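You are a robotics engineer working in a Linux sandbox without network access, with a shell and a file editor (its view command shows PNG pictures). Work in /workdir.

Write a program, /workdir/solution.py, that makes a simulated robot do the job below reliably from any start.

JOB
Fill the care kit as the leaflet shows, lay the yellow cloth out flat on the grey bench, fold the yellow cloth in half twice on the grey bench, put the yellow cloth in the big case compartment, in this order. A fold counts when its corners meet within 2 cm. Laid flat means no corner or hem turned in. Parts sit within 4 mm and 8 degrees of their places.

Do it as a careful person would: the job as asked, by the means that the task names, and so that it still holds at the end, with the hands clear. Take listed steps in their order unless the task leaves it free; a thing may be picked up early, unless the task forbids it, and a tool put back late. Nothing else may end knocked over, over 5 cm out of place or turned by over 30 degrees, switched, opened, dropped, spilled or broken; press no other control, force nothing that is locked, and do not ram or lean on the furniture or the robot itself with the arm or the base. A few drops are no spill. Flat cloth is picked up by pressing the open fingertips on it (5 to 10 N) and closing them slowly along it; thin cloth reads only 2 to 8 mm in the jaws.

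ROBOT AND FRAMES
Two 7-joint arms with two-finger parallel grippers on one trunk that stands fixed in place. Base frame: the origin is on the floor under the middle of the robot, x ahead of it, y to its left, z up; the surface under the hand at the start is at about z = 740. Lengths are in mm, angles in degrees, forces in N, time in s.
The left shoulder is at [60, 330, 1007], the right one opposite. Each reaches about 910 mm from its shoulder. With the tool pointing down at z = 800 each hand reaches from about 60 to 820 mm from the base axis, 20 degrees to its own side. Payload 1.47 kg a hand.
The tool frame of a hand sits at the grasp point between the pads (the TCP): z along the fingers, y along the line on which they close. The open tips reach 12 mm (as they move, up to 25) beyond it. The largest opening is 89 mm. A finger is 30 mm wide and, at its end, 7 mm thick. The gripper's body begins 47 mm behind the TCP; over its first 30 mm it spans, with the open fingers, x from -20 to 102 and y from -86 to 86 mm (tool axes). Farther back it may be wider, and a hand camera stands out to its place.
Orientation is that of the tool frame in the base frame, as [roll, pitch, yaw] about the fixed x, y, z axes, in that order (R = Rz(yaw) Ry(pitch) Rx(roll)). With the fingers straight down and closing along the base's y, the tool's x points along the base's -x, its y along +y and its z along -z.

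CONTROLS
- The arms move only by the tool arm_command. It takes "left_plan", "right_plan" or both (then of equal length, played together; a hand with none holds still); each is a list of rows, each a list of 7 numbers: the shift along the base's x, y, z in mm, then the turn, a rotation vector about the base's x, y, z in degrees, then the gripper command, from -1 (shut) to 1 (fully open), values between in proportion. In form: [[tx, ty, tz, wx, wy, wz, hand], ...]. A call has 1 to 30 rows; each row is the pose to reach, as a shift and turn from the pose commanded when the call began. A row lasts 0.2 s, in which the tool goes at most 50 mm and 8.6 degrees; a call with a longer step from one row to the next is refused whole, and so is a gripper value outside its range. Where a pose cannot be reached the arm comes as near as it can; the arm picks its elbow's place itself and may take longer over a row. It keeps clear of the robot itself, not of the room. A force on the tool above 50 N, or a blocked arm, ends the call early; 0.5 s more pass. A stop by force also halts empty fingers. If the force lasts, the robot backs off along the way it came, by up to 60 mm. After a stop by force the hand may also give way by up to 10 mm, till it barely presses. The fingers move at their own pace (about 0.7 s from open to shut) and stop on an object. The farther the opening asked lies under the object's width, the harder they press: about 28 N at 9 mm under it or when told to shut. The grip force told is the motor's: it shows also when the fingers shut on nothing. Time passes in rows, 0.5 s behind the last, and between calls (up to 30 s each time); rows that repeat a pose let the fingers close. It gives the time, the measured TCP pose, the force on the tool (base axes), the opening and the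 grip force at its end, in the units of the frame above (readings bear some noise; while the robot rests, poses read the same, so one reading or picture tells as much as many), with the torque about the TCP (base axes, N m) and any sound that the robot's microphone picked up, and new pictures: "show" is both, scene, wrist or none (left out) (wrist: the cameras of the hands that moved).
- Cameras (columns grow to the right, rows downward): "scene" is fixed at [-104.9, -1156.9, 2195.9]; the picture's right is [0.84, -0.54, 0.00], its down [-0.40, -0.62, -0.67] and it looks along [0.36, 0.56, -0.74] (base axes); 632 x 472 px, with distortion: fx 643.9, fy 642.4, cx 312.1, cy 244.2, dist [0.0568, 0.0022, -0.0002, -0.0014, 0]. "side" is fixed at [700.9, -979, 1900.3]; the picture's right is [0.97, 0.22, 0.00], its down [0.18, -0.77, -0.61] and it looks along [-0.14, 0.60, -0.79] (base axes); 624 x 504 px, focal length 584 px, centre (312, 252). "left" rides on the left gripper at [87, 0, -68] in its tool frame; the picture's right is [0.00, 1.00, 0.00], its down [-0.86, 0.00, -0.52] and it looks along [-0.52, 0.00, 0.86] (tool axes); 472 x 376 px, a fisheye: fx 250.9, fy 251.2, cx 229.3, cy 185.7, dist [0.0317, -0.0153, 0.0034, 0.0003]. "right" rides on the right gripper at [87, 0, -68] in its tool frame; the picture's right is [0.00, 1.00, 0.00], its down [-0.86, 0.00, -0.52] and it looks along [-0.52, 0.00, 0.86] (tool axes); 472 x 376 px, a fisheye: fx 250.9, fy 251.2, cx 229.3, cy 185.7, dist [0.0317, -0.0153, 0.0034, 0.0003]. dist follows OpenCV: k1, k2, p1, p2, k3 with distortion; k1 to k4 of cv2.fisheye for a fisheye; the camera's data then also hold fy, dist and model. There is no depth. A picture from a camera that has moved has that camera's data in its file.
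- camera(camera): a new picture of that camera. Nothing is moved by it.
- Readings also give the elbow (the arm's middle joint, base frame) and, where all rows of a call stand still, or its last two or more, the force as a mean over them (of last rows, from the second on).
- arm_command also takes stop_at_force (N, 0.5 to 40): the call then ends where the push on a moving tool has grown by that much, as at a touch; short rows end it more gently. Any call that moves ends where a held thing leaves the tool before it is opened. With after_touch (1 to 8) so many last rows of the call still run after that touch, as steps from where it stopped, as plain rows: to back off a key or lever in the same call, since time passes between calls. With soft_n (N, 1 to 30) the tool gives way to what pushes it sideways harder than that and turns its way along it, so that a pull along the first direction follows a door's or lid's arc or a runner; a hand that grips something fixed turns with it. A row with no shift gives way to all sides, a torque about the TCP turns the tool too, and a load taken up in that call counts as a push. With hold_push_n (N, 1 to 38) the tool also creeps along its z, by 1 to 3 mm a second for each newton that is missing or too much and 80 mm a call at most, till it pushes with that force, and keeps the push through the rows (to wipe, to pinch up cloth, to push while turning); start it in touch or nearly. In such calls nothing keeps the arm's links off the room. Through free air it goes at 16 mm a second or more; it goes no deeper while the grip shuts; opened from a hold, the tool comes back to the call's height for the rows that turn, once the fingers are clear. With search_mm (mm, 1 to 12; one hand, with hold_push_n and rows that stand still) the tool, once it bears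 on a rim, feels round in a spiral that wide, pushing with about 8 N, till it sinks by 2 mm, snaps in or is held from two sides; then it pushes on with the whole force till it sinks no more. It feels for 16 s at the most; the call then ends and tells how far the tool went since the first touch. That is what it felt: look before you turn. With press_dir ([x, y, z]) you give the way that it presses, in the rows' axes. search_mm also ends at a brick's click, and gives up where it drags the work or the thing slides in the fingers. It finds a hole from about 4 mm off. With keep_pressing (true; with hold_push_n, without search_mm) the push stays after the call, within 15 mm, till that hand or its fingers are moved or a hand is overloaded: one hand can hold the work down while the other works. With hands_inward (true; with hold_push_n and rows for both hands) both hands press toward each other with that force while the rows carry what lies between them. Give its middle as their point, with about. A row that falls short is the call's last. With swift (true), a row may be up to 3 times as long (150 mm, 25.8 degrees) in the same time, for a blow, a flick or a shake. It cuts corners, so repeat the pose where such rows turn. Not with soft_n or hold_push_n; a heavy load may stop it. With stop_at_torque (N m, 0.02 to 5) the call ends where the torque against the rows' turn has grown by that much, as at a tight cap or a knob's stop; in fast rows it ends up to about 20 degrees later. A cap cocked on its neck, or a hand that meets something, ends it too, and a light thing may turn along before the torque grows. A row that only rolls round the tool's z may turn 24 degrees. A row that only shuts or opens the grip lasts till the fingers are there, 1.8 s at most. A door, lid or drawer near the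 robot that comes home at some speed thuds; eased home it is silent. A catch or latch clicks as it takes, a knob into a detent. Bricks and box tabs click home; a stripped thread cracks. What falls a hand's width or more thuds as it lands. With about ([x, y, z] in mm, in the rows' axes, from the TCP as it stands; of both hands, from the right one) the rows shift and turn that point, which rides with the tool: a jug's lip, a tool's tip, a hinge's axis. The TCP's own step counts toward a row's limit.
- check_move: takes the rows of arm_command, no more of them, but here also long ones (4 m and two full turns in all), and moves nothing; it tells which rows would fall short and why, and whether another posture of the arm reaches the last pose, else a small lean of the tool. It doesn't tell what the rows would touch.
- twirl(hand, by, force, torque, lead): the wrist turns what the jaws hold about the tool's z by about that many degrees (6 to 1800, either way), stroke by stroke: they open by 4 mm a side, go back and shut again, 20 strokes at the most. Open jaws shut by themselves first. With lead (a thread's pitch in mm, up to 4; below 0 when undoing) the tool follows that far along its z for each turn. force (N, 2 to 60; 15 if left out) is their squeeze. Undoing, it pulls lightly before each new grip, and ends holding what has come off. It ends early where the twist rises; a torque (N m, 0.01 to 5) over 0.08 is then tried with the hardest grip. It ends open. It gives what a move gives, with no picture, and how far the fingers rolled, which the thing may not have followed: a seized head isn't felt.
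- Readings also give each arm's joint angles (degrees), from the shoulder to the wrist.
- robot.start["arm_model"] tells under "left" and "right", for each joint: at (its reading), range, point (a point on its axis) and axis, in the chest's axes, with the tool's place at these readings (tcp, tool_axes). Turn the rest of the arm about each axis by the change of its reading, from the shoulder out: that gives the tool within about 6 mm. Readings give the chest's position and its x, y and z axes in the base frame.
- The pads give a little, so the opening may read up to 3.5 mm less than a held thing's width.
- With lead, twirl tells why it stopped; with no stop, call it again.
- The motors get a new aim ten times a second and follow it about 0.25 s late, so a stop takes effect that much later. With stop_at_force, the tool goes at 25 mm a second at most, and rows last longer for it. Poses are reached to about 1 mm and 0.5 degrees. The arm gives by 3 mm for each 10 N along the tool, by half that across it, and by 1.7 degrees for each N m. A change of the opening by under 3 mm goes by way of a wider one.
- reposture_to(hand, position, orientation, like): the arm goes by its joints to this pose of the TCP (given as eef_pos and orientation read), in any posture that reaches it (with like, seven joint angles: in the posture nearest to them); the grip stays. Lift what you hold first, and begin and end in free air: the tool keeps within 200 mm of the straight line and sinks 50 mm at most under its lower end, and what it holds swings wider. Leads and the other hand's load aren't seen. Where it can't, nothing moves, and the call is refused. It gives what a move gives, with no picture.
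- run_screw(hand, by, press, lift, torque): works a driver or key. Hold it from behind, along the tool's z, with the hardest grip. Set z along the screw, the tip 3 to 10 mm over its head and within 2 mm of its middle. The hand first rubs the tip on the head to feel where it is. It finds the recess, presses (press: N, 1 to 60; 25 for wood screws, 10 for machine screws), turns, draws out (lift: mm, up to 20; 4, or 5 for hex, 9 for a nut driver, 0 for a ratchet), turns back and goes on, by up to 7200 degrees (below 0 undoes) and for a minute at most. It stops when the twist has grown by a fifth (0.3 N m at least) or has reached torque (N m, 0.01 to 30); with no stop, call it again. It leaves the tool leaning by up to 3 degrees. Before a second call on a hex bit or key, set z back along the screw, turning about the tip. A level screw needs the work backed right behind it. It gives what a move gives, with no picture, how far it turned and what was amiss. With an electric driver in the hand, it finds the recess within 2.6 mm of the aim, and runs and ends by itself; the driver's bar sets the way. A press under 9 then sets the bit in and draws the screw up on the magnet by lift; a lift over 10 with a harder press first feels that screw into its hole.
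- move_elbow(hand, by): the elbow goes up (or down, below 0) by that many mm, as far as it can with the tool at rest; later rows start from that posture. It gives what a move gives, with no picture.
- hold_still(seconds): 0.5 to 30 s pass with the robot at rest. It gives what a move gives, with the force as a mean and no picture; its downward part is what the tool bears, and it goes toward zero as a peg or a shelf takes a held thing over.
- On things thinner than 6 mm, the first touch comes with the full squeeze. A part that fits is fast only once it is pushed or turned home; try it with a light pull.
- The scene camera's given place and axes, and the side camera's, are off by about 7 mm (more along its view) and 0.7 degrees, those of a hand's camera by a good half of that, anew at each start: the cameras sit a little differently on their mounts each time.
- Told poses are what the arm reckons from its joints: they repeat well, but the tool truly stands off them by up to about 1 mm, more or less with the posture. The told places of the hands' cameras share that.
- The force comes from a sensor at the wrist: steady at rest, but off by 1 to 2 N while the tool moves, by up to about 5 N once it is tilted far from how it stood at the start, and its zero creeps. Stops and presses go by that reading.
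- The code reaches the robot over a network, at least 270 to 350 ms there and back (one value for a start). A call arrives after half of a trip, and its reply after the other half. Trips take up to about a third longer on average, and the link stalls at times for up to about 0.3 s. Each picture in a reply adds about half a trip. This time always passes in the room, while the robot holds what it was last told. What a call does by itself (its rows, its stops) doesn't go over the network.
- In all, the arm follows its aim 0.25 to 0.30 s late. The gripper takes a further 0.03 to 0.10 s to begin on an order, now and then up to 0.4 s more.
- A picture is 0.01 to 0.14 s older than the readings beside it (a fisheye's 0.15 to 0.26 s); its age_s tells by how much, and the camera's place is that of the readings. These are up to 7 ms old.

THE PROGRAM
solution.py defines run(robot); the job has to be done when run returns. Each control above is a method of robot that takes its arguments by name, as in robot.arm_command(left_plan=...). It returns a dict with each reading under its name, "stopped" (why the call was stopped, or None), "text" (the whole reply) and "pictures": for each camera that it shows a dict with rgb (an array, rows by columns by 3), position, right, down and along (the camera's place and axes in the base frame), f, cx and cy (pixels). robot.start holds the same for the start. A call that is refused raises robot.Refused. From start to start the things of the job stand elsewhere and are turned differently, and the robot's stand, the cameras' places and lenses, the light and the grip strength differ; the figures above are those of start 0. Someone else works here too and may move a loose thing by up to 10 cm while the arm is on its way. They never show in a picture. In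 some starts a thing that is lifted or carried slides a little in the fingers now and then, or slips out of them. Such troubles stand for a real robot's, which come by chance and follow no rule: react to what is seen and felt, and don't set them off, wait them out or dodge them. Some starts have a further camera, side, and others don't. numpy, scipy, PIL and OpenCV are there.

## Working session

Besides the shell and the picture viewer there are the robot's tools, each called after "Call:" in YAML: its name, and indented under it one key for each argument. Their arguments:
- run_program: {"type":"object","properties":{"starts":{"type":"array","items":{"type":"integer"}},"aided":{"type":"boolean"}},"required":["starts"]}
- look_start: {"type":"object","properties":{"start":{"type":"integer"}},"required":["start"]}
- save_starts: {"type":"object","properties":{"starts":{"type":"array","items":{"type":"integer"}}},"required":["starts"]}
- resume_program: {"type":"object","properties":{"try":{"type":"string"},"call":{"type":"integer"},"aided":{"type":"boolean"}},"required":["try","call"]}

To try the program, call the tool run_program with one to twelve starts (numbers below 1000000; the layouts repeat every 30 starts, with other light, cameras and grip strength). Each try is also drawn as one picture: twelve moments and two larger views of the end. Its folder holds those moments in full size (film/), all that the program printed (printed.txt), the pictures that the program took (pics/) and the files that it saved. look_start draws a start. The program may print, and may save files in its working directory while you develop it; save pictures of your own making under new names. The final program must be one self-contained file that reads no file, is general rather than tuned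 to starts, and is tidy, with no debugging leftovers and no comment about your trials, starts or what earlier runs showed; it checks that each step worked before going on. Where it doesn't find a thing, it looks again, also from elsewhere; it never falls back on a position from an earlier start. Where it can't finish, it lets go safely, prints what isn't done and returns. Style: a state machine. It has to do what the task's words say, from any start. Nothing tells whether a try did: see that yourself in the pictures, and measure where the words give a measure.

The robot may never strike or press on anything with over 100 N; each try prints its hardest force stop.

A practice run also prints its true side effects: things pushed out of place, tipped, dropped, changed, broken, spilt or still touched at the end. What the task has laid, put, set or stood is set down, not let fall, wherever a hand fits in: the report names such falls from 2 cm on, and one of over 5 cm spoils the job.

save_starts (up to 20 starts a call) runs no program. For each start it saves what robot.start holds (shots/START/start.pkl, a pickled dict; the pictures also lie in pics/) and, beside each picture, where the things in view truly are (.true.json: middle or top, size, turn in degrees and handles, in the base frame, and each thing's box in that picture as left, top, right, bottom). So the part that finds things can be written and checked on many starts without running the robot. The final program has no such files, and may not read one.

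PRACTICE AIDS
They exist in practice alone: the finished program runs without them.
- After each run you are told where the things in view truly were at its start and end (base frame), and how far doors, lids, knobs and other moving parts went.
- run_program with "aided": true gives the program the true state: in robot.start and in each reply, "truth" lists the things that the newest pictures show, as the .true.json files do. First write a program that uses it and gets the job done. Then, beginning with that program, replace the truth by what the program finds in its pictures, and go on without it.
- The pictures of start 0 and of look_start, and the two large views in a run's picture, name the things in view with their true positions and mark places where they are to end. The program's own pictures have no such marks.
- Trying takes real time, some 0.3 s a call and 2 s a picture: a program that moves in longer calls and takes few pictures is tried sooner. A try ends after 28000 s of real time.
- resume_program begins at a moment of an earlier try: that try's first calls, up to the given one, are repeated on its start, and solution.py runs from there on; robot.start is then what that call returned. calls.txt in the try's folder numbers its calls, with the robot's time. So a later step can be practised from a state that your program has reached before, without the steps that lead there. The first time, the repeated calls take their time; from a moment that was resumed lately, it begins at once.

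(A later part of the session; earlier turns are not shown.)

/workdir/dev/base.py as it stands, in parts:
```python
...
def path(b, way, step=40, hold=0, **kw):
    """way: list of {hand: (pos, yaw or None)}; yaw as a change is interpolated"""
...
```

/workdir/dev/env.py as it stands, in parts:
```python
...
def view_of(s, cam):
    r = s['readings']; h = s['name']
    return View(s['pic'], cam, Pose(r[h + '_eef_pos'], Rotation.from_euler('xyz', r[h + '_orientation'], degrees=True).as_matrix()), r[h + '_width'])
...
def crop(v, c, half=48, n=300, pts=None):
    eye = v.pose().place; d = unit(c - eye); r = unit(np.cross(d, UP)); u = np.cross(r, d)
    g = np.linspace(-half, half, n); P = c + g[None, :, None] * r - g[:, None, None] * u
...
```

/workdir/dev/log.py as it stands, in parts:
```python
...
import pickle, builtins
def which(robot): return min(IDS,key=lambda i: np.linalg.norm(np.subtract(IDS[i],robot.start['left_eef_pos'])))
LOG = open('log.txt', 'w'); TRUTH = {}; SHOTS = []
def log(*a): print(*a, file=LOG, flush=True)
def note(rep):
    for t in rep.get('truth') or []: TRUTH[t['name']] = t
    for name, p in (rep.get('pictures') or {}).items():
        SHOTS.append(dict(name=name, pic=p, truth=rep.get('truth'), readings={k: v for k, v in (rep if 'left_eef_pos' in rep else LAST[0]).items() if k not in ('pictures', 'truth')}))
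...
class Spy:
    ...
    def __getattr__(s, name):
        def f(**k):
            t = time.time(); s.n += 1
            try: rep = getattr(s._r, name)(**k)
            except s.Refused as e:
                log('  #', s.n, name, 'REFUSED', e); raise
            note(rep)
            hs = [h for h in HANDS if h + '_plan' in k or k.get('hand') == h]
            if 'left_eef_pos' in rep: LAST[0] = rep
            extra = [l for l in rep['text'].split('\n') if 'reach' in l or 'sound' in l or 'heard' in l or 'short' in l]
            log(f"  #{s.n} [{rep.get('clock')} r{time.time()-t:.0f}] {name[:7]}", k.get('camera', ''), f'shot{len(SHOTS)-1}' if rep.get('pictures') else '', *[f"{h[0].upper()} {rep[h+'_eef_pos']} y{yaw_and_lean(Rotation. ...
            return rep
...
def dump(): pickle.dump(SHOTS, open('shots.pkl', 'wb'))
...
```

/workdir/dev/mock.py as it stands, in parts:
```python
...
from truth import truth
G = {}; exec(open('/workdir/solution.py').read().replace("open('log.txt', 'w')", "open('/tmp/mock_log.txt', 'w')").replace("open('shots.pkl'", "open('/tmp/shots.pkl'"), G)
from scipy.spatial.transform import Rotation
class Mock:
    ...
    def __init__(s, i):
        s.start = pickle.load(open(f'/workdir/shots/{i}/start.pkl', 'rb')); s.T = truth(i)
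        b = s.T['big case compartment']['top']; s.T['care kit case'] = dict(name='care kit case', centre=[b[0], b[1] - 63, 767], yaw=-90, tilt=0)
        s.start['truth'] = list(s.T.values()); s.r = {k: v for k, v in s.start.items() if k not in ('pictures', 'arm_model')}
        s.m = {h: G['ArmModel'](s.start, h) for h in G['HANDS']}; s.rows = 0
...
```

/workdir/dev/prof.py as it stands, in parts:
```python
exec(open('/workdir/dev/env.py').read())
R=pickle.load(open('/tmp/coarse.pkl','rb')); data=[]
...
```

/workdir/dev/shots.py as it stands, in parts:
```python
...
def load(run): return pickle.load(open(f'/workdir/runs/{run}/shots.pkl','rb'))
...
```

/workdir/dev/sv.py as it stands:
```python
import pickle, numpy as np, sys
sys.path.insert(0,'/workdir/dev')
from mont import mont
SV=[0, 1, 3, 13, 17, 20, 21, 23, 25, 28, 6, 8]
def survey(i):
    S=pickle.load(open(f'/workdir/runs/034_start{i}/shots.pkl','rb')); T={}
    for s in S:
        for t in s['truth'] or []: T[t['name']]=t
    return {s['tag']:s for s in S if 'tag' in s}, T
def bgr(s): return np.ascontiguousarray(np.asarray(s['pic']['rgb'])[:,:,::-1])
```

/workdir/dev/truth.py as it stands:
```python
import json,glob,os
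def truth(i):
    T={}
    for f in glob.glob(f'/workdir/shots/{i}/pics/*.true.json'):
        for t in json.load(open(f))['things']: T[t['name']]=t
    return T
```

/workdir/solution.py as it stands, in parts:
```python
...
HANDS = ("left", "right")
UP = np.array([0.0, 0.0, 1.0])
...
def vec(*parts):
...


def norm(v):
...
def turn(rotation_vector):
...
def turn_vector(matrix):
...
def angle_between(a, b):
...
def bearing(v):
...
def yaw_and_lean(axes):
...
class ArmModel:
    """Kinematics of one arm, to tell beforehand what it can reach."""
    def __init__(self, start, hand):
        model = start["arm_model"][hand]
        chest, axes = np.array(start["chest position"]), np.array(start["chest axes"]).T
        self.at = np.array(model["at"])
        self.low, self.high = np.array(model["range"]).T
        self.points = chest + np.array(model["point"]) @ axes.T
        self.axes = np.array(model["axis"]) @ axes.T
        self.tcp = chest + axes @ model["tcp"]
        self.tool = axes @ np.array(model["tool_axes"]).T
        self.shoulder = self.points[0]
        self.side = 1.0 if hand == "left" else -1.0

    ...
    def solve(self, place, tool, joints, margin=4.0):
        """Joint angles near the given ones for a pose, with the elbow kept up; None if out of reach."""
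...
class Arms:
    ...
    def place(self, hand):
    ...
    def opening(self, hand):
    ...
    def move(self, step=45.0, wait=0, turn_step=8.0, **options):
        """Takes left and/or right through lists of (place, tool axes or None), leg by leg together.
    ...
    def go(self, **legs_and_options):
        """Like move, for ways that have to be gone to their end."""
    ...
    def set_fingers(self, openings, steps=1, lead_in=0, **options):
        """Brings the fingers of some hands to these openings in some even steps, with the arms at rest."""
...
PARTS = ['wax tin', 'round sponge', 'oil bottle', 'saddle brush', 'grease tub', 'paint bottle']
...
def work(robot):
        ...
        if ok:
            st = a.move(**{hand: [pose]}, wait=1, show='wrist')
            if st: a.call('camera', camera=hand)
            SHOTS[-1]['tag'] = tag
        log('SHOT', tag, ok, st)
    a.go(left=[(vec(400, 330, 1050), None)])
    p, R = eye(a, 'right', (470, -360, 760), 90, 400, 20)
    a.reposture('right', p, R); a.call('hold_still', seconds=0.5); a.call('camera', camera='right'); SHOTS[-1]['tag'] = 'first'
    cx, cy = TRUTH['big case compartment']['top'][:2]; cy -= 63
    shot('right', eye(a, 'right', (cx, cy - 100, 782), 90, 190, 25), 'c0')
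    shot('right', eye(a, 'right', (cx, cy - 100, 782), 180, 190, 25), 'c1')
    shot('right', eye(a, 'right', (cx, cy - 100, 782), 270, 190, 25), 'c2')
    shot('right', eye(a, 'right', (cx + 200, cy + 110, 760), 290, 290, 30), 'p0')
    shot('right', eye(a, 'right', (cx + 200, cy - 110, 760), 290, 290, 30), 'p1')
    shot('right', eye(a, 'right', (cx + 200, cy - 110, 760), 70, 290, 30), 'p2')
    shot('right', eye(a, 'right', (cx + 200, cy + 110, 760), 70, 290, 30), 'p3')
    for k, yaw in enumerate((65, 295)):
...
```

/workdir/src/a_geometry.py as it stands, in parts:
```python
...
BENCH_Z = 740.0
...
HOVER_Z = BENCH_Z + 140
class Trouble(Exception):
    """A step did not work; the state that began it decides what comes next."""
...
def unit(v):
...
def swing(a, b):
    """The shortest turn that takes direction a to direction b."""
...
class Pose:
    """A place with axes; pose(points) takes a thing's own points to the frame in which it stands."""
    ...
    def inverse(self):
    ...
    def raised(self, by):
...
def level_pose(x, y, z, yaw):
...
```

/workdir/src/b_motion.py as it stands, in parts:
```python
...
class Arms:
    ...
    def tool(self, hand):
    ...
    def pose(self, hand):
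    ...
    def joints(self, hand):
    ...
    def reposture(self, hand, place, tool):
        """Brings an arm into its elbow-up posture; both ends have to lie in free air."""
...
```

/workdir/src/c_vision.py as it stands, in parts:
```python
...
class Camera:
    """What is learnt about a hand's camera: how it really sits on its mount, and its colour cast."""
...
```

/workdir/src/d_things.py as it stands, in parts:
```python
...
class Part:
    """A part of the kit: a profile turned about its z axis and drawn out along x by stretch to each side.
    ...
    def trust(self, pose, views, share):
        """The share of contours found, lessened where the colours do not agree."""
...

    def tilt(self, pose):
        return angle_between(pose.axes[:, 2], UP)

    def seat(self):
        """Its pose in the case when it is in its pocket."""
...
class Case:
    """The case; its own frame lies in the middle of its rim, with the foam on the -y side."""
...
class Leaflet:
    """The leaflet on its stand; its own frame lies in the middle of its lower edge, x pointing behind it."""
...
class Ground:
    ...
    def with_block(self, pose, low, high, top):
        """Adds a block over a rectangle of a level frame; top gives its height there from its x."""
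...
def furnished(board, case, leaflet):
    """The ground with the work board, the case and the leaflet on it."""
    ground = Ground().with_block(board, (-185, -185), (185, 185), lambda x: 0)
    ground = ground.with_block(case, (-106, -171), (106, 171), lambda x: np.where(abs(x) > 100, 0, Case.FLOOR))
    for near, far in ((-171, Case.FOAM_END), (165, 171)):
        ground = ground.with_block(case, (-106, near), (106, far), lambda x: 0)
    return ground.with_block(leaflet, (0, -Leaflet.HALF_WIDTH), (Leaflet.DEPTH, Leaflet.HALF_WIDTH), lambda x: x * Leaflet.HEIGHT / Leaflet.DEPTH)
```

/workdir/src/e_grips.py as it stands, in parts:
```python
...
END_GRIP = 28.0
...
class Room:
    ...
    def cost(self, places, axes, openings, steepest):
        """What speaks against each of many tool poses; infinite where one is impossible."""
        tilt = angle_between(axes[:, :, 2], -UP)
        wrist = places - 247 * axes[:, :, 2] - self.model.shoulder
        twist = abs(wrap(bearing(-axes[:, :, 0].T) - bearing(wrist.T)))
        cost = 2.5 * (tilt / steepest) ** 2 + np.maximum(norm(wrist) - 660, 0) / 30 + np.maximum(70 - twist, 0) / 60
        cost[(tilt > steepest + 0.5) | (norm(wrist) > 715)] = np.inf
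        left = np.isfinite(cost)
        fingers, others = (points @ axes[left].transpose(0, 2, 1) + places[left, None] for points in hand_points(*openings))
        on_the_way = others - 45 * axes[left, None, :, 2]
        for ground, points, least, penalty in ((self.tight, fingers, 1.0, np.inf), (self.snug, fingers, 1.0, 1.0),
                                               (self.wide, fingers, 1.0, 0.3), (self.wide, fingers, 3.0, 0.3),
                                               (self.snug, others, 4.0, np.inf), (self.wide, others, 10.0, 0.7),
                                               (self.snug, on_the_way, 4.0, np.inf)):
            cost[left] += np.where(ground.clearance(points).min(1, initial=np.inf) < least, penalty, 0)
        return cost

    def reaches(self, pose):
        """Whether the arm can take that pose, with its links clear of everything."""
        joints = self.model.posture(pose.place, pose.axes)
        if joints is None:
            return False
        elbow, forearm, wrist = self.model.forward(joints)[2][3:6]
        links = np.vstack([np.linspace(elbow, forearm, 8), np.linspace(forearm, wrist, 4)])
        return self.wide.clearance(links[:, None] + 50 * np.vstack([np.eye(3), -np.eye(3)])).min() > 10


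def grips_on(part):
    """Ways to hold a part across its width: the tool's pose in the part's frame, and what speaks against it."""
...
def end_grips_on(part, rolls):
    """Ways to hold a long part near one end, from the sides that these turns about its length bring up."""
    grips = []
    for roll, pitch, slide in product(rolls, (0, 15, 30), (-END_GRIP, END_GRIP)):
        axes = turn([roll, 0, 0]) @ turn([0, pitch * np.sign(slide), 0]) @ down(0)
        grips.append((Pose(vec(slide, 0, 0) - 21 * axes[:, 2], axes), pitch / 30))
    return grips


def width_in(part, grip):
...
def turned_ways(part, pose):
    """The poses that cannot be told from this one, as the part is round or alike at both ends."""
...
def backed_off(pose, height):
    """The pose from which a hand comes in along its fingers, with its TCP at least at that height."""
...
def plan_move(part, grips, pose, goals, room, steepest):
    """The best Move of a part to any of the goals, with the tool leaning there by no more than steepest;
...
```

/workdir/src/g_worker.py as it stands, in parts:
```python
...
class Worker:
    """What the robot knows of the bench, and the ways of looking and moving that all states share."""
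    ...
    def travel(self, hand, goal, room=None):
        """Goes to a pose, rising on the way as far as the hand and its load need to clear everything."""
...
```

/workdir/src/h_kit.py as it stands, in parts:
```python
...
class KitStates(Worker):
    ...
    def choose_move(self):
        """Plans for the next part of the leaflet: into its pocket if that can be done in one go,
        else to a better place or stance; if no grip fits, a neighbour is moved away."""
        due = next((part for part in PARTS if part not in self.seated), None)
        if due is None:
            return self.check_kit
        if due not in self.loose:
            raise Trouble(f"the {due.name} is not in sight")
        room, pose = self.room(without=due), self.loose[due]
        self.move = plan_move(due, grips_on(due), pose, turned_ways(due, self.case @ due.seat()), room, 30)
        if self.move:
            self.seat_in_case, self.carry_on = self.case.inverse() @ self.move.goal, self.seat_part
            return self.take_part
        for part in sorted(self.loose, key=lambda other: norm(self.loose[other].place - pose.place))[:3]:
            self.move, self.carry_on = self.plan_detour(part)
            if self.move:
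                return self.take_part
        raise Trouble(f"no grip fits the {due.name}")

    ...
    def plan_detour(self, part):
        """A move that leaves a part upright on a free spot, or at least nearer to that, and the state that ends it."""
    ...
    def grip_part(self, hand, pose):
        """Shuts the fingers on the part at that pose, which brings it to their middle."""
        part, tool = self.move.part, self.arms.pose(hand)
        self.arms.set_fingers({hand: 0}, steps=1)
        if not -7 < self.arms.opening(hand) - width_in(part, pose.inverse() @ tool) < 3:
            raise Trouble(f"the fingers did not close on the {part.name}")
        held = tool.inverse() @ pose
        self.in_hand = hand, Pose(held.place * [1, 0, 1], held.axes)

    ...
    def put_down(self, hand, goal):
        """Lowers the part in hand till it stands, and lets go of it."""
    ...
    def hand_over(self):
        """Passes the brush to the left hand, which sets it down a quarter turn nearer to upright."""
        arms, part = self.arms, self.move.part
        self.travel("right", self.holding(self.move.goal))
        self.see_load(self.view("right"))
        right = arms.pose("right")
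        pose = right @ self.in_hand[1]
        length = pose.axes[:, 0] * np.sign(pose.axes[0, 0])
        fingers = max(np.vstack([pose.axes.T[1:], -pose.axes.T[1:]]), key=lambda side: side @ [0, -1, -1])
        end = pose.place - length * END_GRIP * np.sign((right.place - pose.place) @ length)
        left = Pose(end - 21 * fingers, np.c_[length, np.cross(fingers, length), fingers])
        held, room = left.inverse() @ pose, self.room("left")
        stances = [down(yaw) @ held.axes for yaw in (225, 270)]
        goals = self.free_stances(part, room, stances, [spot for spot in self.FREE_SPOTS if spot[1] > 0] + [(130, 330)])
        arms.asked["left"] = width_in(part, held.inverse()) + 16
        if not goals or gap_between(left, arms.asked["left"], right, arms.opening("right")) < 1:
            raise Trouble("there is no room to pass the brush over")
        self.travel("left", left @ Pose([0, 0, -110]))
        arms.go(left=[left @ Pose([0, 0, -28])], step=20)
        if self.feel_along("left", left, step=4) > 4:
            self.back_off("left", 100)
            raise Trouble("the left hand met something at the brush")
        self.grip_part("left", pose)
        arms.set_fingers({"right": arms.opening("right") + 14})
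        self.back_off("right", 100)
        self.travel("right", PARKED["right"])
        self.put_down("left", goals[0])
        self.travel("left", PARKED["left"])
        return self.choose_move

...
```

```bash
cd /workdir; cat >> src/h_kit.py <<'EOF'

    def recover_kit(self):
        """Puts back what is still held, brings the hands clear and looks anew."""
        arms = self.arms
        if self.in_hand and arms.opening(self.in_hand[0]) > 8:
            self.put_down(self.in_hand[0], self.move.start)
        self.in_hand = None
        for hand in HANDS:
            if arms.place(hand)[2] < HOVER_Z - 10:
                arms.set_fingers({hand: max(self.move.opening, arms.opening(hand))})
                arms.go(**{hand: [backed_off(arms.pose(hand), HOVER_Z)]}, step=20)
        self.travel("left", PARKED["left"])
        return self.find_parts if self.case else self.get_ready
EOF
python3 - <<'EOF'
p='/workdir/src/h_kit.py'; s=open(p).read()
s=s.replace('''        self.grip_part("left", pose)
''','''        self.grip_part("left", pose)
        self.move.start = goals[0]
''')
open(p,'w').write(s)
EOF
cat > src/z_run.py <<'EOF'


# ------------------------------------------------------------ the state machine

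def run(robot):
    job = ClothStates(robot)
    state, visits = job.get_ready, Counter()
    while state:
        visits[state.__name__] += 1
        if visits[state.__name__] > (6 if state.__name__.startswith(("recover", "find")) else 16):
            return job.give_up(f"too many tries at {state.__name__}")
        try:
            state = state()
        except Trouble as trouble:
            print(f"{state.__name__}: {trouble}")
            state = job.recover_kit
EOF
cat > dev/kitonly.py <<'EOF'
class ClothStates(KitStates):
    def find_cloth(self): print('KIT DONE')
    def give_up(self, why): print('GAVE UP', why)
EOF
cat > dev/spy.py <<'EOF'
import functools, traceback
_run = run; _print = print
def print(*a): _print(*a); log('PRINT', *a)
def _spy(cls, name, after=None):
    f = getattr(cls, name)
    @functools.wraps(f)
    def g(self, *a, **k):
        t = time.process_time()
        if not a and not k: log('STATE', name)
        r = f(self, *a, **k)
        if after: log('   >', name, after(self, r, *a), f'cpu{time.process_time()-t:.1f}')
        return r
    setattr(cls, name, g)
def _pp(p): return f'{p.place.round(1)} t{angle_between(p.axes[:, 2], UP):.0f}'
def _tr(name):
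    t = TRUTH.get(name); return f"TRUE {t['centre']} t{t['tilt']}" if t else ''
def _mv(s, r):
    m = s.move
    return m and f'{m.part.name} {getattr(s.carry_on, "__name__", 0)} grip {m.grip.place.round(0)} pitch {angle_between(m.grip.axes[:, 2], -UP):.0f} open {m.opening:.0f} from {_pp(m.start)} {np.round(vec(*yaw_and_lean((m.start @ m.grip).axes)))} to {m.goal.place.round()} {np.round(vec(*yaw_and_lean((m.goal @ m.grip).axes)))}'
_AFTER = dict(choose_move=_mv, find_case=lambda s, r: f'{s.case.place.round(1)} {bearing(s.case.axes[:, 0]):.2f} {s.cameras["right"].mount.round(2)} ' + _tr('care kit case'),
    find_parts=lambda s, r: [f'{p.name} {_pp(q)} {_tr(p.name)}' for p, q in s.loose.items()],
    see_load=lambda s, r, v: f'{s.in_hand[1].place.round(1)} planned {s.move.grip.inverse().place.round(1)} {_pp(v.hand_pose @ s.in_hand[1])} {_tr(s.move.part.name)}',
    sits_right=lambda s, r, p, v: f'{p.name} {r} {_pp(s.case @ p.seat())} {_tr(p.name)}')
for _c in ClothStates.__mro__[:-1]:
    for _n, _f in list(vars(_c).items()):
        if callable(_f) and (_n in _AFTER or (_f.__code__.co_argcount == 1 and _n not in ('standing', '__init__') and (_f.__doc__ or _c is not Worker) and _n not in getattr(_c, '_quiet', ()))): _spy(_c, _n, _AFTER.get(_n))
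_fit = fit_to_edges
def fit_to_edges(thing, pose, views, *a, **k):
    r = _fit(thing, pose, views, *a, **k)
    if len(views) == 1: log('     fit', getattr(thing, 'name', 'case'), (r[0].place - pose.place).round(1), turn_vector(r[0].axes @ pose.axes.T).round(1), f'share {r[1]:.2f}', f'trust {thing.trust(r[0], views, r[1]):.2f}' if hasattr(thing, 'trust') else '')
    return r
def run(robot):
    try: _run(Spy(robot))
    except Exception: print('CRASH', traceback.format_exc())
    finally: dump(); log('CPU', time.process_time())
EOF
cat > mk <<'EOF'
#!/bin/sh
# ./mk [dev files to insert before the run loop]
extra=""; for n in "$@"; do extra="$extra dev/$n.py"; done
cat src/[a-y]_*.py dev/log.py $extra src/z_run.py dev/spy.py > solution.py
EOF
cat > dev/mock2.py <<'EOF'
"""Kinematic stand-in for the kit states: python3 dev/mock2.py START..."""
import pickle, sys, os, numpy as np
sys.path.insert(0, '/workdir/dev'); os.chdir('/tmp')
from truth import truth
src = open('/workdir/solution.py').read(); exec(src)
FOUND = pickle.load(open('/workdir/dev/found.pkl', 'rb'))
class Mock:
    class Refused(Exception): pass
    def __init__(s, i):
        s.start = pickle.load(open(f'/workdir/shots/{i}/start.pkl', 'rb'))
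        s.r = {k: v for k, v in s.start.items() if k not in ('pictures', 'arm_model')}
        s.m = {h: ArmModel(s.start, h) for h in HANDS}; s.rows = 0
    def reply(s, text=''): return dict(s.r, stopped=None, text=text, pictures={})
    def put(s, h, p, R, q):
        s.r[h + '_eef_pos'] = [round(float(x), 1) for x in p]; s.r[h + '_orientation'] = list(Rotation.from_matrix(R).as_euler('xyz', degrees=True)); s.r[h + '_joint angles'] = list(q)
    def arm_command(s, show=None, **k):
        text = ''
        for h in HANDS:
            if h + '_plan' not in k: continue
            rows = np.array(k[h + '_plan']); s.rows += len(rows) + 4
            assert 1 <= len(rows) <= 30 and np.linalg.norm(np.diff(np.vstack([np.zeros(7), rows])[:, :3], axis=0), axis=1).max() <= 50
            p0 = np.array(s.r[h + '_eef_pos']); R0 = Rotation.from_euler('xyz', s.r[h + '_orientation'], degrees=True).as_matrix(); Rl = R0
            for row in rows:
                p, R = p0 + row[:3], turn(row[3:6]) @ R0; assert norm(turn_vector(R @ Rl.T)) < 8.6; Rl = R
                q = s.m[h].solve(p, R, s.r[h + '_joint angles'], 1)
                if q is None: text += f'{h} hand out of reach {p.round()} {yaw_and_lean(R)}'; break
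                s.put(h, p, R, q); s.r[h + '_width'] = (row[6] + 1) * 44.4 or 2 * JOB[0].move.part.radius
        return s.reply(text)
    def reposture_to(s, hand, position, orientation, like):
        s.put(hand, position, Rotation.from_euler('xyz', orientation, degrees=True).as_matrix(), like); return s.reply()
JOB = [None]
class V:
    def __init__(s, p): s.hand_pose = p
    def hide(s, p): pass
def _view(s, hand): JOB[0] = s; return V(s.arms.pose(hand))
Worker.view = _view; fit_to_edges = lambda t, p, *a, **k: (p, 1.0); Part.trust = lambda *a: 1.0
for i in map(int, sys.argv[1:]):
    LOG = open(f'/tmp/mock_log{i}.txt', 'w'); T = truth(i); b = T['big case compartment']['top']; C = level_pose(b[0], b[1] - 63, 782, 0)
    Case.seek = lambda *a: (C, 1.0)
    if i in FOUND: L = Pose(*FOUND[i]['leaflet']); W = {k: Pose(*v) for k, v in FOUND[i]['parts'].items()}
    else:
        L = C @ Pose([345, 0, -42]); W = {}
        for p in PARTS:
            t = T.get(p.name)
            W[p.name] = Pose(t['centre'], turn([0, 0, t['yaw']]) @ turn([0, t['tilt'], 0])) if t else C @ Pose([0, -400, -42 + p.half_height])
    Leaflet.seek = lambda *a: (L, 1.0); Part.seek = lambda s, *a: (W[s.name], 1.0)
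    m = Mock(i); t = time.time(); _print = lambda *a: None; run(m); LOG.close()
    lines = open(f'/tmp/mock_log{i}.txt').read().split('\n')
    sys.stdout.write(f'{i} rows {m.rows} cpu {time.time()-t:.0f} ' + ' | '.join(l[6:90] if 'CRASH' not in l else '\n'.join(lines[k:k+20]) for k, l in enumerate(lines) if 'PRINT' in l) + ' ' + ' '.join(l[6:] for l in lines if l.startswith(('STATE set_', 'STATE hand'))) + '\n'); sys.stdout.flush()
EOF
./mk kitonly; OMP_NUM_THREADS=1 python3 dev/mock2.py 6 0 1; grep choose_move /tmp/mock_log0.txt | grep '>'
```

```text
Traceback (most recent call last):
  File "<string>", line 1317, in run
  File "<string>", line 1281, in run
  File "<string>", line 1293, in g
  File "<string>", line 1238, in log
TypeError: print() got an unexpected keyword argument 'file'

During handling of the above exception, another exception occurred:

Traceback (most recent call last):
  File "<string>", line 1318, in run
  File "<string>", line 1287, in print
  File "<string>", line 1238, in log
TypeError: print() got an unexpected keyword argument 'file'

During handling of the above exception, another exception occurred:

Traceback (most recent call last):
  File "/workdir/dev/mock2.py", line 47, in <module>
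    m = Mock(i); t = time.time(); _print = lambda *a: None; run(m); LOG.close()
                                                            ~~~^^^
  File "<string>", line 1319, in run
  File "<string>", line 1238, in log
TypeError: print() got an unexpected keyword argument 'file'
grep: /tmp/mock_log0.txt: No such file or directory
```

```bash
cd /workdir; sed -i 's/^def log(\*a): print(/def log(*a): builtins.print(/' dev/log.py; ./mk kitonly; wc -l solution.py; OMP_NUM_THREADS=1 python3 dev/mock2.py 6 0 1; grep choose_move /tmp/mock_log0.txt | grep '>'
```

```text
1319 solution.py
6 rows 809 cpu 1 KIT DONE 
0 rows 1705 cpu 5 GAVE UP too many tries at choose_move set_aside set_aside set_aside set_aside set_aside set_aside set_aside set_aside set_aside set_aside set_aside set_aside set_aside
1 rows 617 cpu 1 take_part: the right hand fell short | find_parts: the right hand fell short | find_parts: the right hand fell short | find_parts: the right hand fell short | find_parts: the right hand fell short | find_parts: the right hand fell short | GAVE UP too many tries at find_parts set_aside
   > choose_move wax tin seat_part grip [ 0.  0. 23.] pitch 0 open 67 from [ 498.5 -195.7  758.6] t11 [-100.   -2.  -11.] to [ 282. -526.  783.] [30. -0.  0.] cpu0.1
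   > choose_move round sponge seat_part grip [ 0.  0. 23.] pitch 0 open 55 from [ 501.4 -603.   761.7] t25 [89.  0. 25.] to [ 351. -529.  785.] [150.  -0.   0.] cpu0.1
   > choose_move oil bottle seat_part grip [0. 0. 6.] pitch 0 open 43 from [ 571.9 -248.   790. ] t0 [126.   0.  -0.] to [ 410. -529.  808.] [150.  -0.   0.] cpu0.2
   > choose_move grease tub set_aside grip [ 0.  0. 11.] pitch 0 open 49 from [ 508.5 -367.1  770. ] t0 [76.  0. -0.] to [ 313. -670.  758.] [30. -0.  0.] cpu0.4
   > choose_move paint bottle set_aside grip [0. 0. 4.] pitch 0 open 37 from [ 596.2 -495.1  777. ] t0 [165.  -0.  -0.] to [ 393. -670.  765.] [30. -0.  0.] cpu0.3
   > choose_move paint bottle set_aside grip [0. 0. 4.] pitch 0 open 37 from [ 393. -670.  765.] t0 [32.  0. -0.] to [ 393. -670.  765.] [30. -0.  0.] cpu0.3
   > choose_move paint bottle set_aside grip [0. 0. 4.] pitch 0 open 37 from [ 393. -670.  765.] t0 [30.  0. -0.] to [ 393. -670.  765.] [30. -0.  0.] cpu0.3
   > choose_move paint bottle set_aside grip [0. 0. 4.] pitch 0 open 37 from [ 393. -670.  765.] t0 [30.  0. -0.] to [ 393. -670.  765.] [30. -0.  0.] cpu0.3
   > choose_move paint bottle set_aside grip [0. 0. 4.] pitch 0 open 37 from [ 393. -670.  765.] t0 [30.  0. -0.] to [ 393. -670.  765.] [30. -0.  0.] cpu0.3
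   > choose_move paint bottle set_aside grip [0. 0. 4.] pitch 0 open 37 from [ 393. -670.  765.] t0 [120.  -0.   0.] to [ 393. -670.  765.] [30. -0.  0.] cpu0.3
   > choose_move paint bottle set_aside grip [0. 0. 4.] pitch 0 open 37 from [ 393. -670.  765.] t0 [31.  0.  0.] to [ 393. -670.  765.] [30. -0.  0.] cpu0.3
   > choose_move paint bottle set_aside grip [0. 0. 4.] pitch 0 open 37 from [ 393. -670.  765.] t0 [30.  0.  0.] to [ 393. -670.  765.] [30. -0.  0.] cpu0.3
   > choose_move paint bottle set_aside grip [0. 0. 4.] pitch 0 open 37 from [ 393. -670.  765.] t0 [30.  0.  0.] to [ 393. -670.  765.] [30. -0.  0.] cpu0.3
   > choose_move paint bottle set_aside grip [0. 0. 4.] pitch 0 open 37 from [ 393. -670.  765.] t0 [30.  0.  0.] to [ 393. -670.  765.] [30. -0.  0.] cpu0.3
   > choose_move paint bottle set_aside grip [0. 0. 4.] pitch 0 open 37 from [ 393. -670.  765.] t0 [75.  0.  0.] to [ 393. -670.  765.] [30. -0.  0.] cpu0.3
   > choose_move paint bottle set_aside grip [0. 0. 4.] pitch 0 open 37 from [ 393. -670.  765.] t0 [78.  0.  0.] to [ 393. -670.  765.] [30. -0.  0.] cpu0.3
```

```bash
cd /workdir; grep -E "choose_move .*grip|reach|PRINT" /tmp/mock_log1.txt | cut -c1-220 | head -12; cat > /tmp/t2.py <<'EOF'
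exec(open('/workdir/dev/env.py').read())
import pickle
F=pickle.load(open('/workdir/dev/found.pkl','rb'))
ims=[]
for i in (0,23,20,1):
    L=Pose(*F[i]['leaflet'])
    n='saddle brush' if i!=1 else 'oil bottle'
    P=Pose(*F[i]['parts'][n]); p=[q for q in PARTS if q.name==n][0]
    o=L.inverse()@P; r=o(p.rims)
    print(i, o.place, o.axes[:,0], o.axes[:,2], 'x range', r[:,0].min(), r[:,0].max(), 'gap', (r[:,2]-r[:,0]*265/193).min())
    S,T=survey(i); cam=Camera(); view_of(S['first'],cam); cam.mount=F[i]['mount']
    for t in (n+':0',n+':1'):
        if t in S: ims.append(crop(view_of(S[t],cam),P.place,80,300))
cv2.imwrite('/workdir/v/a.png',np.vstack([np.hstack((ims+[ims[0]*0]*8)[k:k+4]) for k in (0,4)]))
EOF
python3 /tmp/t2.py
```

```text
   > choose_move wax tin seat_part grip [ 0.  0. 23.] pitch 0 open 67 from [ 667.5 -120.1  764.8] t3 [91.  3. -1.] to [ 382. -426.  783.] [60. -0.  0.] cpu0.1
   > choose_move round sponge seat_part grip [ 0.  0. 23.] pitch 0 open 55 from [ 627.1 -494.8  763.9] t33 [90. -0. 33.] to [ 451. -429.  785.] [150.  -0.   0.] cpu0.1
   > choose_move oil bottle set_aside grip [17.  0. 11.] pitch 75 open 43 from [ 731.  -401.   772.7] t56 [179.  19.  -0.] to [ 413. -570.  778.] [-165.   72.   19.] cpu0.5
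   > choose_move oil bottle seat_part grip [0. 0. 6.] pitch 0 open 43 from [ 413. -570.  778.] t0 [87. -0.  0.] to [ 510. -429.  808.] [150.  -0.   0.] cpu0.2
  #43 [0.0 r0] arm_com   R [407.9, -571.4, 870.7] y121 j7 170 w43.238943723827234 F[0.0, 0.0, 0.0]  right hand out of reach [ 409. -571.  872.] (np.float64(116.98056193992694), array([20.28444235,  5.43519995]))
PRINT take_part: the right hand fell short
  #45 [0.0 r0] arm_com   R [502.8, -397.6, 917.2] y-167 j7 151 w88.8 F[0.0, 0.0, 0.0]  right hand out of reach [ 511. -382.  921.] (np.float64(-160.83039798781493), array([12.3248783 ,  3.77844272]))
PRINT find_parts: the right hand fell short
  #47 [0.0 r0] arm_com   R [502.8, -397.6, 917.2] y-167 j7 151 w88.8 F[0.0, 0.0, 0.0]  right hand out of reach [ 511. -382.  921.] (np.float64(-160.8303979878149), array([12.3248783 ,  3.77844272]))
PRINT find_parts: the right hand fell short
  #49 [0.0 r0] arm_com   R [502.8, -397.6, 917.2] y-167 j7 151 w88.8 F[0.0, 0.0, 0.0]  right hand out of reach [ 511. -382.  921.] (np.float64(-160.8303979878149), array([12.3248783 ,  3.77844272]))
PRINT find_parts: the right hand fell short
0 [-24.14  84.46  17.08] [ 0.07 -1.    0.02] [ 0.   -0.02 -1.  ] x range -40.582652159668534 -7.419655406224894 gap 13.329001388073177
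23 [-37.81 -34.42  14.96] [-0.26  0.97 -0.01] [0.96 0.26 0.13] x range -65.29666184280443 -10.247961926293051 gap 20.91627343217172
20 [-123.83 -184.94   15.15] [ 0.99 -0.12  0.  ] [-0.12 -0.99  0.  ] x range -171.41869789597152 -78.17095440374243 gap 117.37025422257707
1 [-15.18 -94.77  32.75] [-0.39  0.7   0.59] [ 0.83 -0.01  0.56] x range -54.08079830247907 21.477479294326024 gap 16.875742909709682
```

View /workdir/v/a.png

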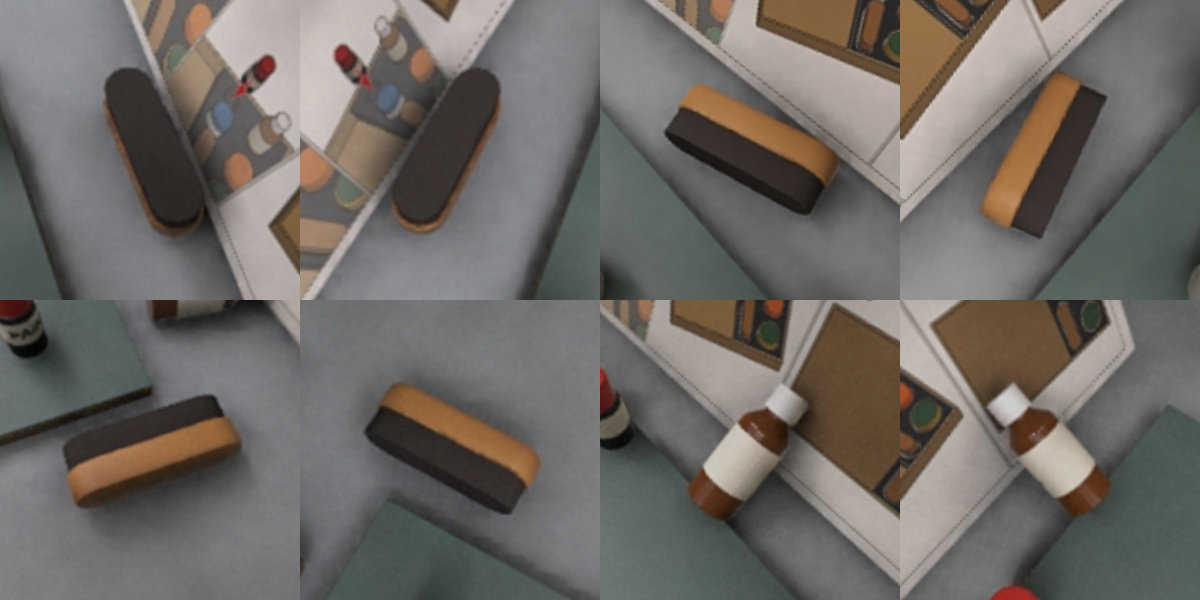

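```bash
cd /workdir; python3 - <<'EOF'
def sub(p, *pairs):
    s=open(p).read()
    for a,b in zip(pairs[::2],pairs[1::2]):
        assert a in s, (p,a)
        s=s.replace(a,b)
    open(p,'w').write(s)
open('/workdir/dev/sub.py','w').write('''def sub(p, *pairs):
    p = '/workdir/' + p; s = open(p).read()
    for a, b in zip(pairs[::2], pairs[1::2]):
        assert a in s, (p, a)
        s = s.replace(a, b)
    open(p, 'w').write(s)
def between(p, a, b, new):
    p = '/workdir/' + p; s = open(p).read(); i = s.index(a); j = s.index(b, i) if b else len(s)
    open(p, 'w').write(s[:i] + new + s[j:])
''')
sub('src/e_grips.py',
'''        cost[(tilt > steepest + 0.5) | (norm(wrist) > 715)] = np.inf''',
'''        outward = np.sum(axes[:, :2, 2] * unit(wrist[:, :2]), -1)
        cost += 4 * np.maximum(outward - 0.45, 0)
        cost[(tilt > steepest + 0.5) | (norm(wrist) > 715) | (outward > 0.72)] = np.inf''',
'''        if joints is None:
            return False
        elbow''','''        if joints is None or joints[5] < 20:
            return False
        elbow''',
'''    for roll, pitch, slide in product(rolls, (0, 15, 30), (-END_GRIP, END_GRIP)):
        axes = turn([roll, 0, 0])''','''    for roll, askew, pitch, slide in product(rolls, (0, -14, 14), (0, 15, 30), (-END_GRIP, END_GRIP)):
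        axes = turn([roll + askew, 0, 0])''',
"axes), pitch / 30))","axes), pitch / 30 + abs(askew) / 6))")
sub('src/d_things.py',
'''    return ground.with_block(leaflet, (0, -Leaflet.HALF_WIDTH), (Leaflet.DEPTH, Leaflet.HALF_WIDTH), lambda x: x * Leaflet.HEIGHT / Leaflet.DEPTH)''',
'''    return ground.with_block(leaflet, (-8, -Leaflet.HALF_WIDTH), (Leaflet.DEPTH, Leaflet.HALF_WIDTH),
                             lambda x: (x + 8) * Leaflet.HEIGHT / Leaflet.DEPTH)''',
'''    def tilt(self, pose):''','''    def squeezed(self, held):
        """Its pose in tool axes once the pads have turned it square to them and pushed it to their middle."""
        across = held.axes[1] * [not self.stretch, 1, bool(self.stretch)]
        across = across * (abs(across) == abs(across).max()) if self.stretch else across
        return Pose(held.place * [1, 0, 1], swing(unit(held.axes @ across), [0, 1, 0]) @ held.axes)

    def tilt(self, pose):''')
sub('src/h_kit.py',
'''        part, tool = self.move.part, self.arms.pose(hand)
        self.arms.set_fingers({hand: 0}, steps=1)
        if not -7 < self.arms.opening(hand) - width_in(part, pose.inverse() @ tool) < 3:
            raise Trouble(f"the fingers did not close on the {part.name}")
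        held = tool.inverse() @ pose
        self.in_hand = hand, Pose(held.place * [1, 0, 1], held.axes)''',
'''        part = self.move.part
        held = part.squeezed(self.arms.pose(hand).inverse() @ pose)
        self.arms.set_fingers({hand: 0})
        if not -8 < self.arms.opening(hand) - width_in(part, held.inverse()) < 3:
            raise Trouble(f"the fingers did not close on the {part.name}")
        self.in_hand = hand, held''',
'''        for part in sorted(self.loose, key=lambda other: norm(self.loose[other].place - pose.place))[:3]:
            self.move, self.carry_on = self.plan_detour(part)
            if self.move:
                return self.take_part''',
'''        distances = {part: norm(other.place - pose.place) for part, other in self.loose.items()}
        for part in sorted(distances, key=distances.get):
            move, self.carry_on = self.plan_detour(part) if distances[part] < 130 else (None, None)
            if move:
                self.move = move
                return self.take_part''',
'''        self.move = plan_move(due, grips_on(due), pose, turned_ways(due, self.case @ due.seat()), room, 30)
        if self.move:
            self.seat_in_case, self.carry_on = self.case.inverse() @ self.move.goal, self.seat_part''',
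'''        move = plan_move(due, grips_on(due), pose, turned_ways(due, self.case @ due.seat()), room, 30)
        if move:
            self.move, self.seat_in_case, self.carry_on = move, self.case.inverse() @ move.goal, self.seat_part''',
'''        self.travel("left", PARKED["left"])
        return self.find_parts if''','''        for hand in HANDS:
            arms.move(**{hand: [arms.pose(hand).raised(max(BENCH_Z + 220 - arms.place(hand)[2], 0))]})
            arms.reposture(hand, *PARKED[hand])
        return self.find_parts if''')
EOF
./mk kitonly; export OMP_NUM_THREADS=1; python3 dev/mock2.py $(seq 0 14) & python3 dev/mock2.py $(seq 15 29); wait
```

```text
0 rows 984 cpu 1 hand_over: the left hand fell short | recover_kit: the left hand fell short | recover_kit: the left hand fell short | recover_kit: the left hand fell short | recover_kit: the left hand fell short | recover_kit: the left hand fell short | recover_kit: the left hand fell short | GAVE UP too many tries at recover_kit hand_over hand_over
15 rows 989 cpu 2 KIT DONE set_aside set_aside
16 rows 799 cpu 1 KIT DONE 
1 rows 1122 cpu 3 take_part: the right hand fell short | KIT DONE set_aside set_aside
2 rows 840 cpu 1 KIT DONE 
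17 rows 1031 cpu 2 KIT DONE set_aside set_aside
18 rows 1032 cpu 2 KIT DONE set_aside set_aside
19 rows 826 cpu 1 KIT DONE 
20 rows 1274 cpu 3 KIT DONE set_aside set_aside hand_over
3 rows 1626 cpu 8 GAVE UP too many tries at choose_move set_aside set_aside set_aside set_aside set_aside set_aside set_aside set_aside set_aside set_aside set_aside set_aside
4 rows 801 cpu 1 KIT DONE 
21 rows 977 cpu 2 KIT DONE set_aside
5 rows 840 cpu 1 KIT DONE 
22 rows 782 cpu 1 KIT DONE 
6 rows 809 cpu 1 KIT DONE 
23 rows 1152 cpu 2 KIT DONE hand_over set_aside
7 rows 765 cpu 1 KIT DONE 
24 rows 835 cpu 1 KIT DONE 
8 rows 798 cpu 1 KIT DONE 
25 rows 924 cpu 2 KIT DONE set_aside
9 rows 812 cpu 1 KIT DONE 
10 rows 829 cpu 1 KIT DONE 
26 rows 786 cpu 1 KIT DONE 
11 rows 806 cpu 1 KIT DONE 
27 rows 853 cpu 1 KIT DONE 
12 rows 775 cpu 1 KIT DONE 
28 rows 973 cpu 2 KIT DONE set_aside
29 rows 809 cpu 1 KIT DONE 
13 rows 1091 cpu 2 KIT DONE set_aside set_aside
14 rows 832 cpu 1 KIT DONE 
```

```bash
cd /workdir; for i in 0 1 3 15 17 13; do echo == $i; grep -E "choose_move .*grip|reach|PRINT" /tmp/mock_log$i.txt | cut -c1-220 | grep -v "seat_part grip .* pitch 0" | head -5; done
```

```text
== 0
   > choose_move saddle brush hand_over grip [-28.   5. -20.] pitch 166 open 43 from [ 668.  -325.1  756.5] t180 [-92.  14.  -0.] to [430.   0. 930.] [-180.    0.   31.] cpu0.0
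   > choose_move saddle brush hand_over grip [-28.  21.   0.] pitch 90 open 47 from [ 313.  -140.   754.6] t90 [-135.    0.   -0.] to [430.   0. 930.] [180.   0.  45.] cpu0.0
  #77 [0.0 r0] arm_com   L [326.7, -106.1, 849.7] y-149 j7 104 w29.2 F[0.0, 0.0, 0.0]  left hand out of reach [ 318. -119.  839.] (np.float64(-145.38461538461544), array([-4.99796811e-15, -1.03846154e+01]))
PRINT hand_over: the left hand fell short
  #78 [0.0 r0] arm_com   L [326.7, -106.1, 849.7] y-149 j7 104 w29.2 F[0.0, 0.0, 0.0]  left hand out of reach [ 318. -120.  839.] (np.float64(-145.38461538461547), array([-4.53103434e-15, -1.03846154e+01]))
== 1
   > choose_move oil bottle set_aside grip [17.  0. 11.] pitch 75 open 43 from [ 731.  -401.   772.7] t56 [179.  19.  -0.] to [ 413. -570.  778.] [-165.   72.   19.] cpu0.5
  #43 [0.0 r0] arm_com   R [407.9, -571.4, 870.7] y121 j7 170 w43.238943723827234 F[0.0, 0.0, 0.0]  right hand out of reach [ 409. -571.  872.] (np.float64(116.98055639248794), array([20.28444235,  5.43519995]))
PRINT take_part: the right hand fell short
  #46 [0.0 r0] arm_com   R [407.9, -571.4, 915.4] y121 j7 174 w43.238943723827234 F[0.0, 0.0, 0.0]  right hand out of reach [ 408. -571.  960.] (np.float64(121.3149699262386), array([23.18221983,  6.21165708]))
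   > choose_move oil bottle set_aside grip [17.  0. 11.] pitch 75 open 43 from [ 731.  -401.   772.7] t56 [179.  19.  -0.] to [ 413. -570.  778.] [-165.   72.   19.] cpu0.4
== 3
   > choose_move grease tub set_aside grip [-17.   0.   1.] pitch 90 open 49 from [ 638.6 -154.2  757.5] t90 [ 0. -0. -0.] to [ 313. -520.  757.] [60. -0.  0.] cpu0.5
   > choose_move grease tub set_aside grip [-17.   0.   1.] pitch 90 open 49 from [ 313.  -520.   757.2] t90 [60.  0. -0.] to [ 313. -520.  757.] [60. -0.  0.] cpu0.6
   > choose_move grease tub set_aside grip [-17.   0.   1.] pitch 90 open 49 from [ 313.  -520.   757.2] t90 [60.  0. -0.] to [ 313. -520.  757.] [60. -0.  0.] cpu0.5
   > choose_move grease tub set_aside grip [-17.   0.   1.] pitch 90 open 49 from [ 313.  -520.   757.2] t90 [60. -0. -0.] to [ 313. -520.  757.] [60. -0.  0.] cpu0.5
   > choose_move grease tub set_aside grip [-17.   0.   1.] pitch 90 open 49 from [ 313.  -520.   757.2] t90 [60.  0. -0.] to [ 313. -520.  757.] [60. -0.  0.] cpu0.5
== 15
   > choose_move grease tub set_aside grip [24.  0.  1.] pitch 90 open 49 from [ 687.  -566.   757.2] t90 [-179.   -0.   -0.] to [ 413. -620.  757.] [60. -0.  0.] cpu0.4
   > choose_move grease tub set_aside grip [14.  0. 11.] pitch 60 open 49 from [ 413.  -620.   757.2] t90 [60. 15. 26.] to [ 413. -620.  758.] [180.  60.  -0.] cpu0.3
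PRINT KIT DONE
== 17
   > choose_move oil bottle set_aside grip [ 24.   0. -19.] pitch 90 open 43 from [ 740.8 -454.3  755.1] t90 [178.  -0.  -0.] to [ 413. -620.  755.] [60. -0.  0.] cpu0.5
   > choose_move oil bottle set_aside grip [17.  0. 11.] pitch 75 open 43 from [ 413.  -620.   754.7] t90 [60.  7. 13.] to [ 413. -620.  778.] [-165.   72.   19.] cpu0.4
PRINT KIT DONE
== 13
   > choose_move paint bottle set_aside grip [-24.   0.   4.] pitch 90 open 37 from [ 624.5 -477.1  753.2] t92 [-2. -2.  0.] to [ 313. -620.  751.] [30. -0.  0.] cpu0.4
   > choose_move paint bottle set_aside grip [21.  0.  5.] pitch 60 open 37 from [ 313.  -620.   751.3] t90 [-150.  -26.  -15.] to [ 313. -620.  765.] [165.  58. -16.] cpu0.3
PRINT KIT DONE
```

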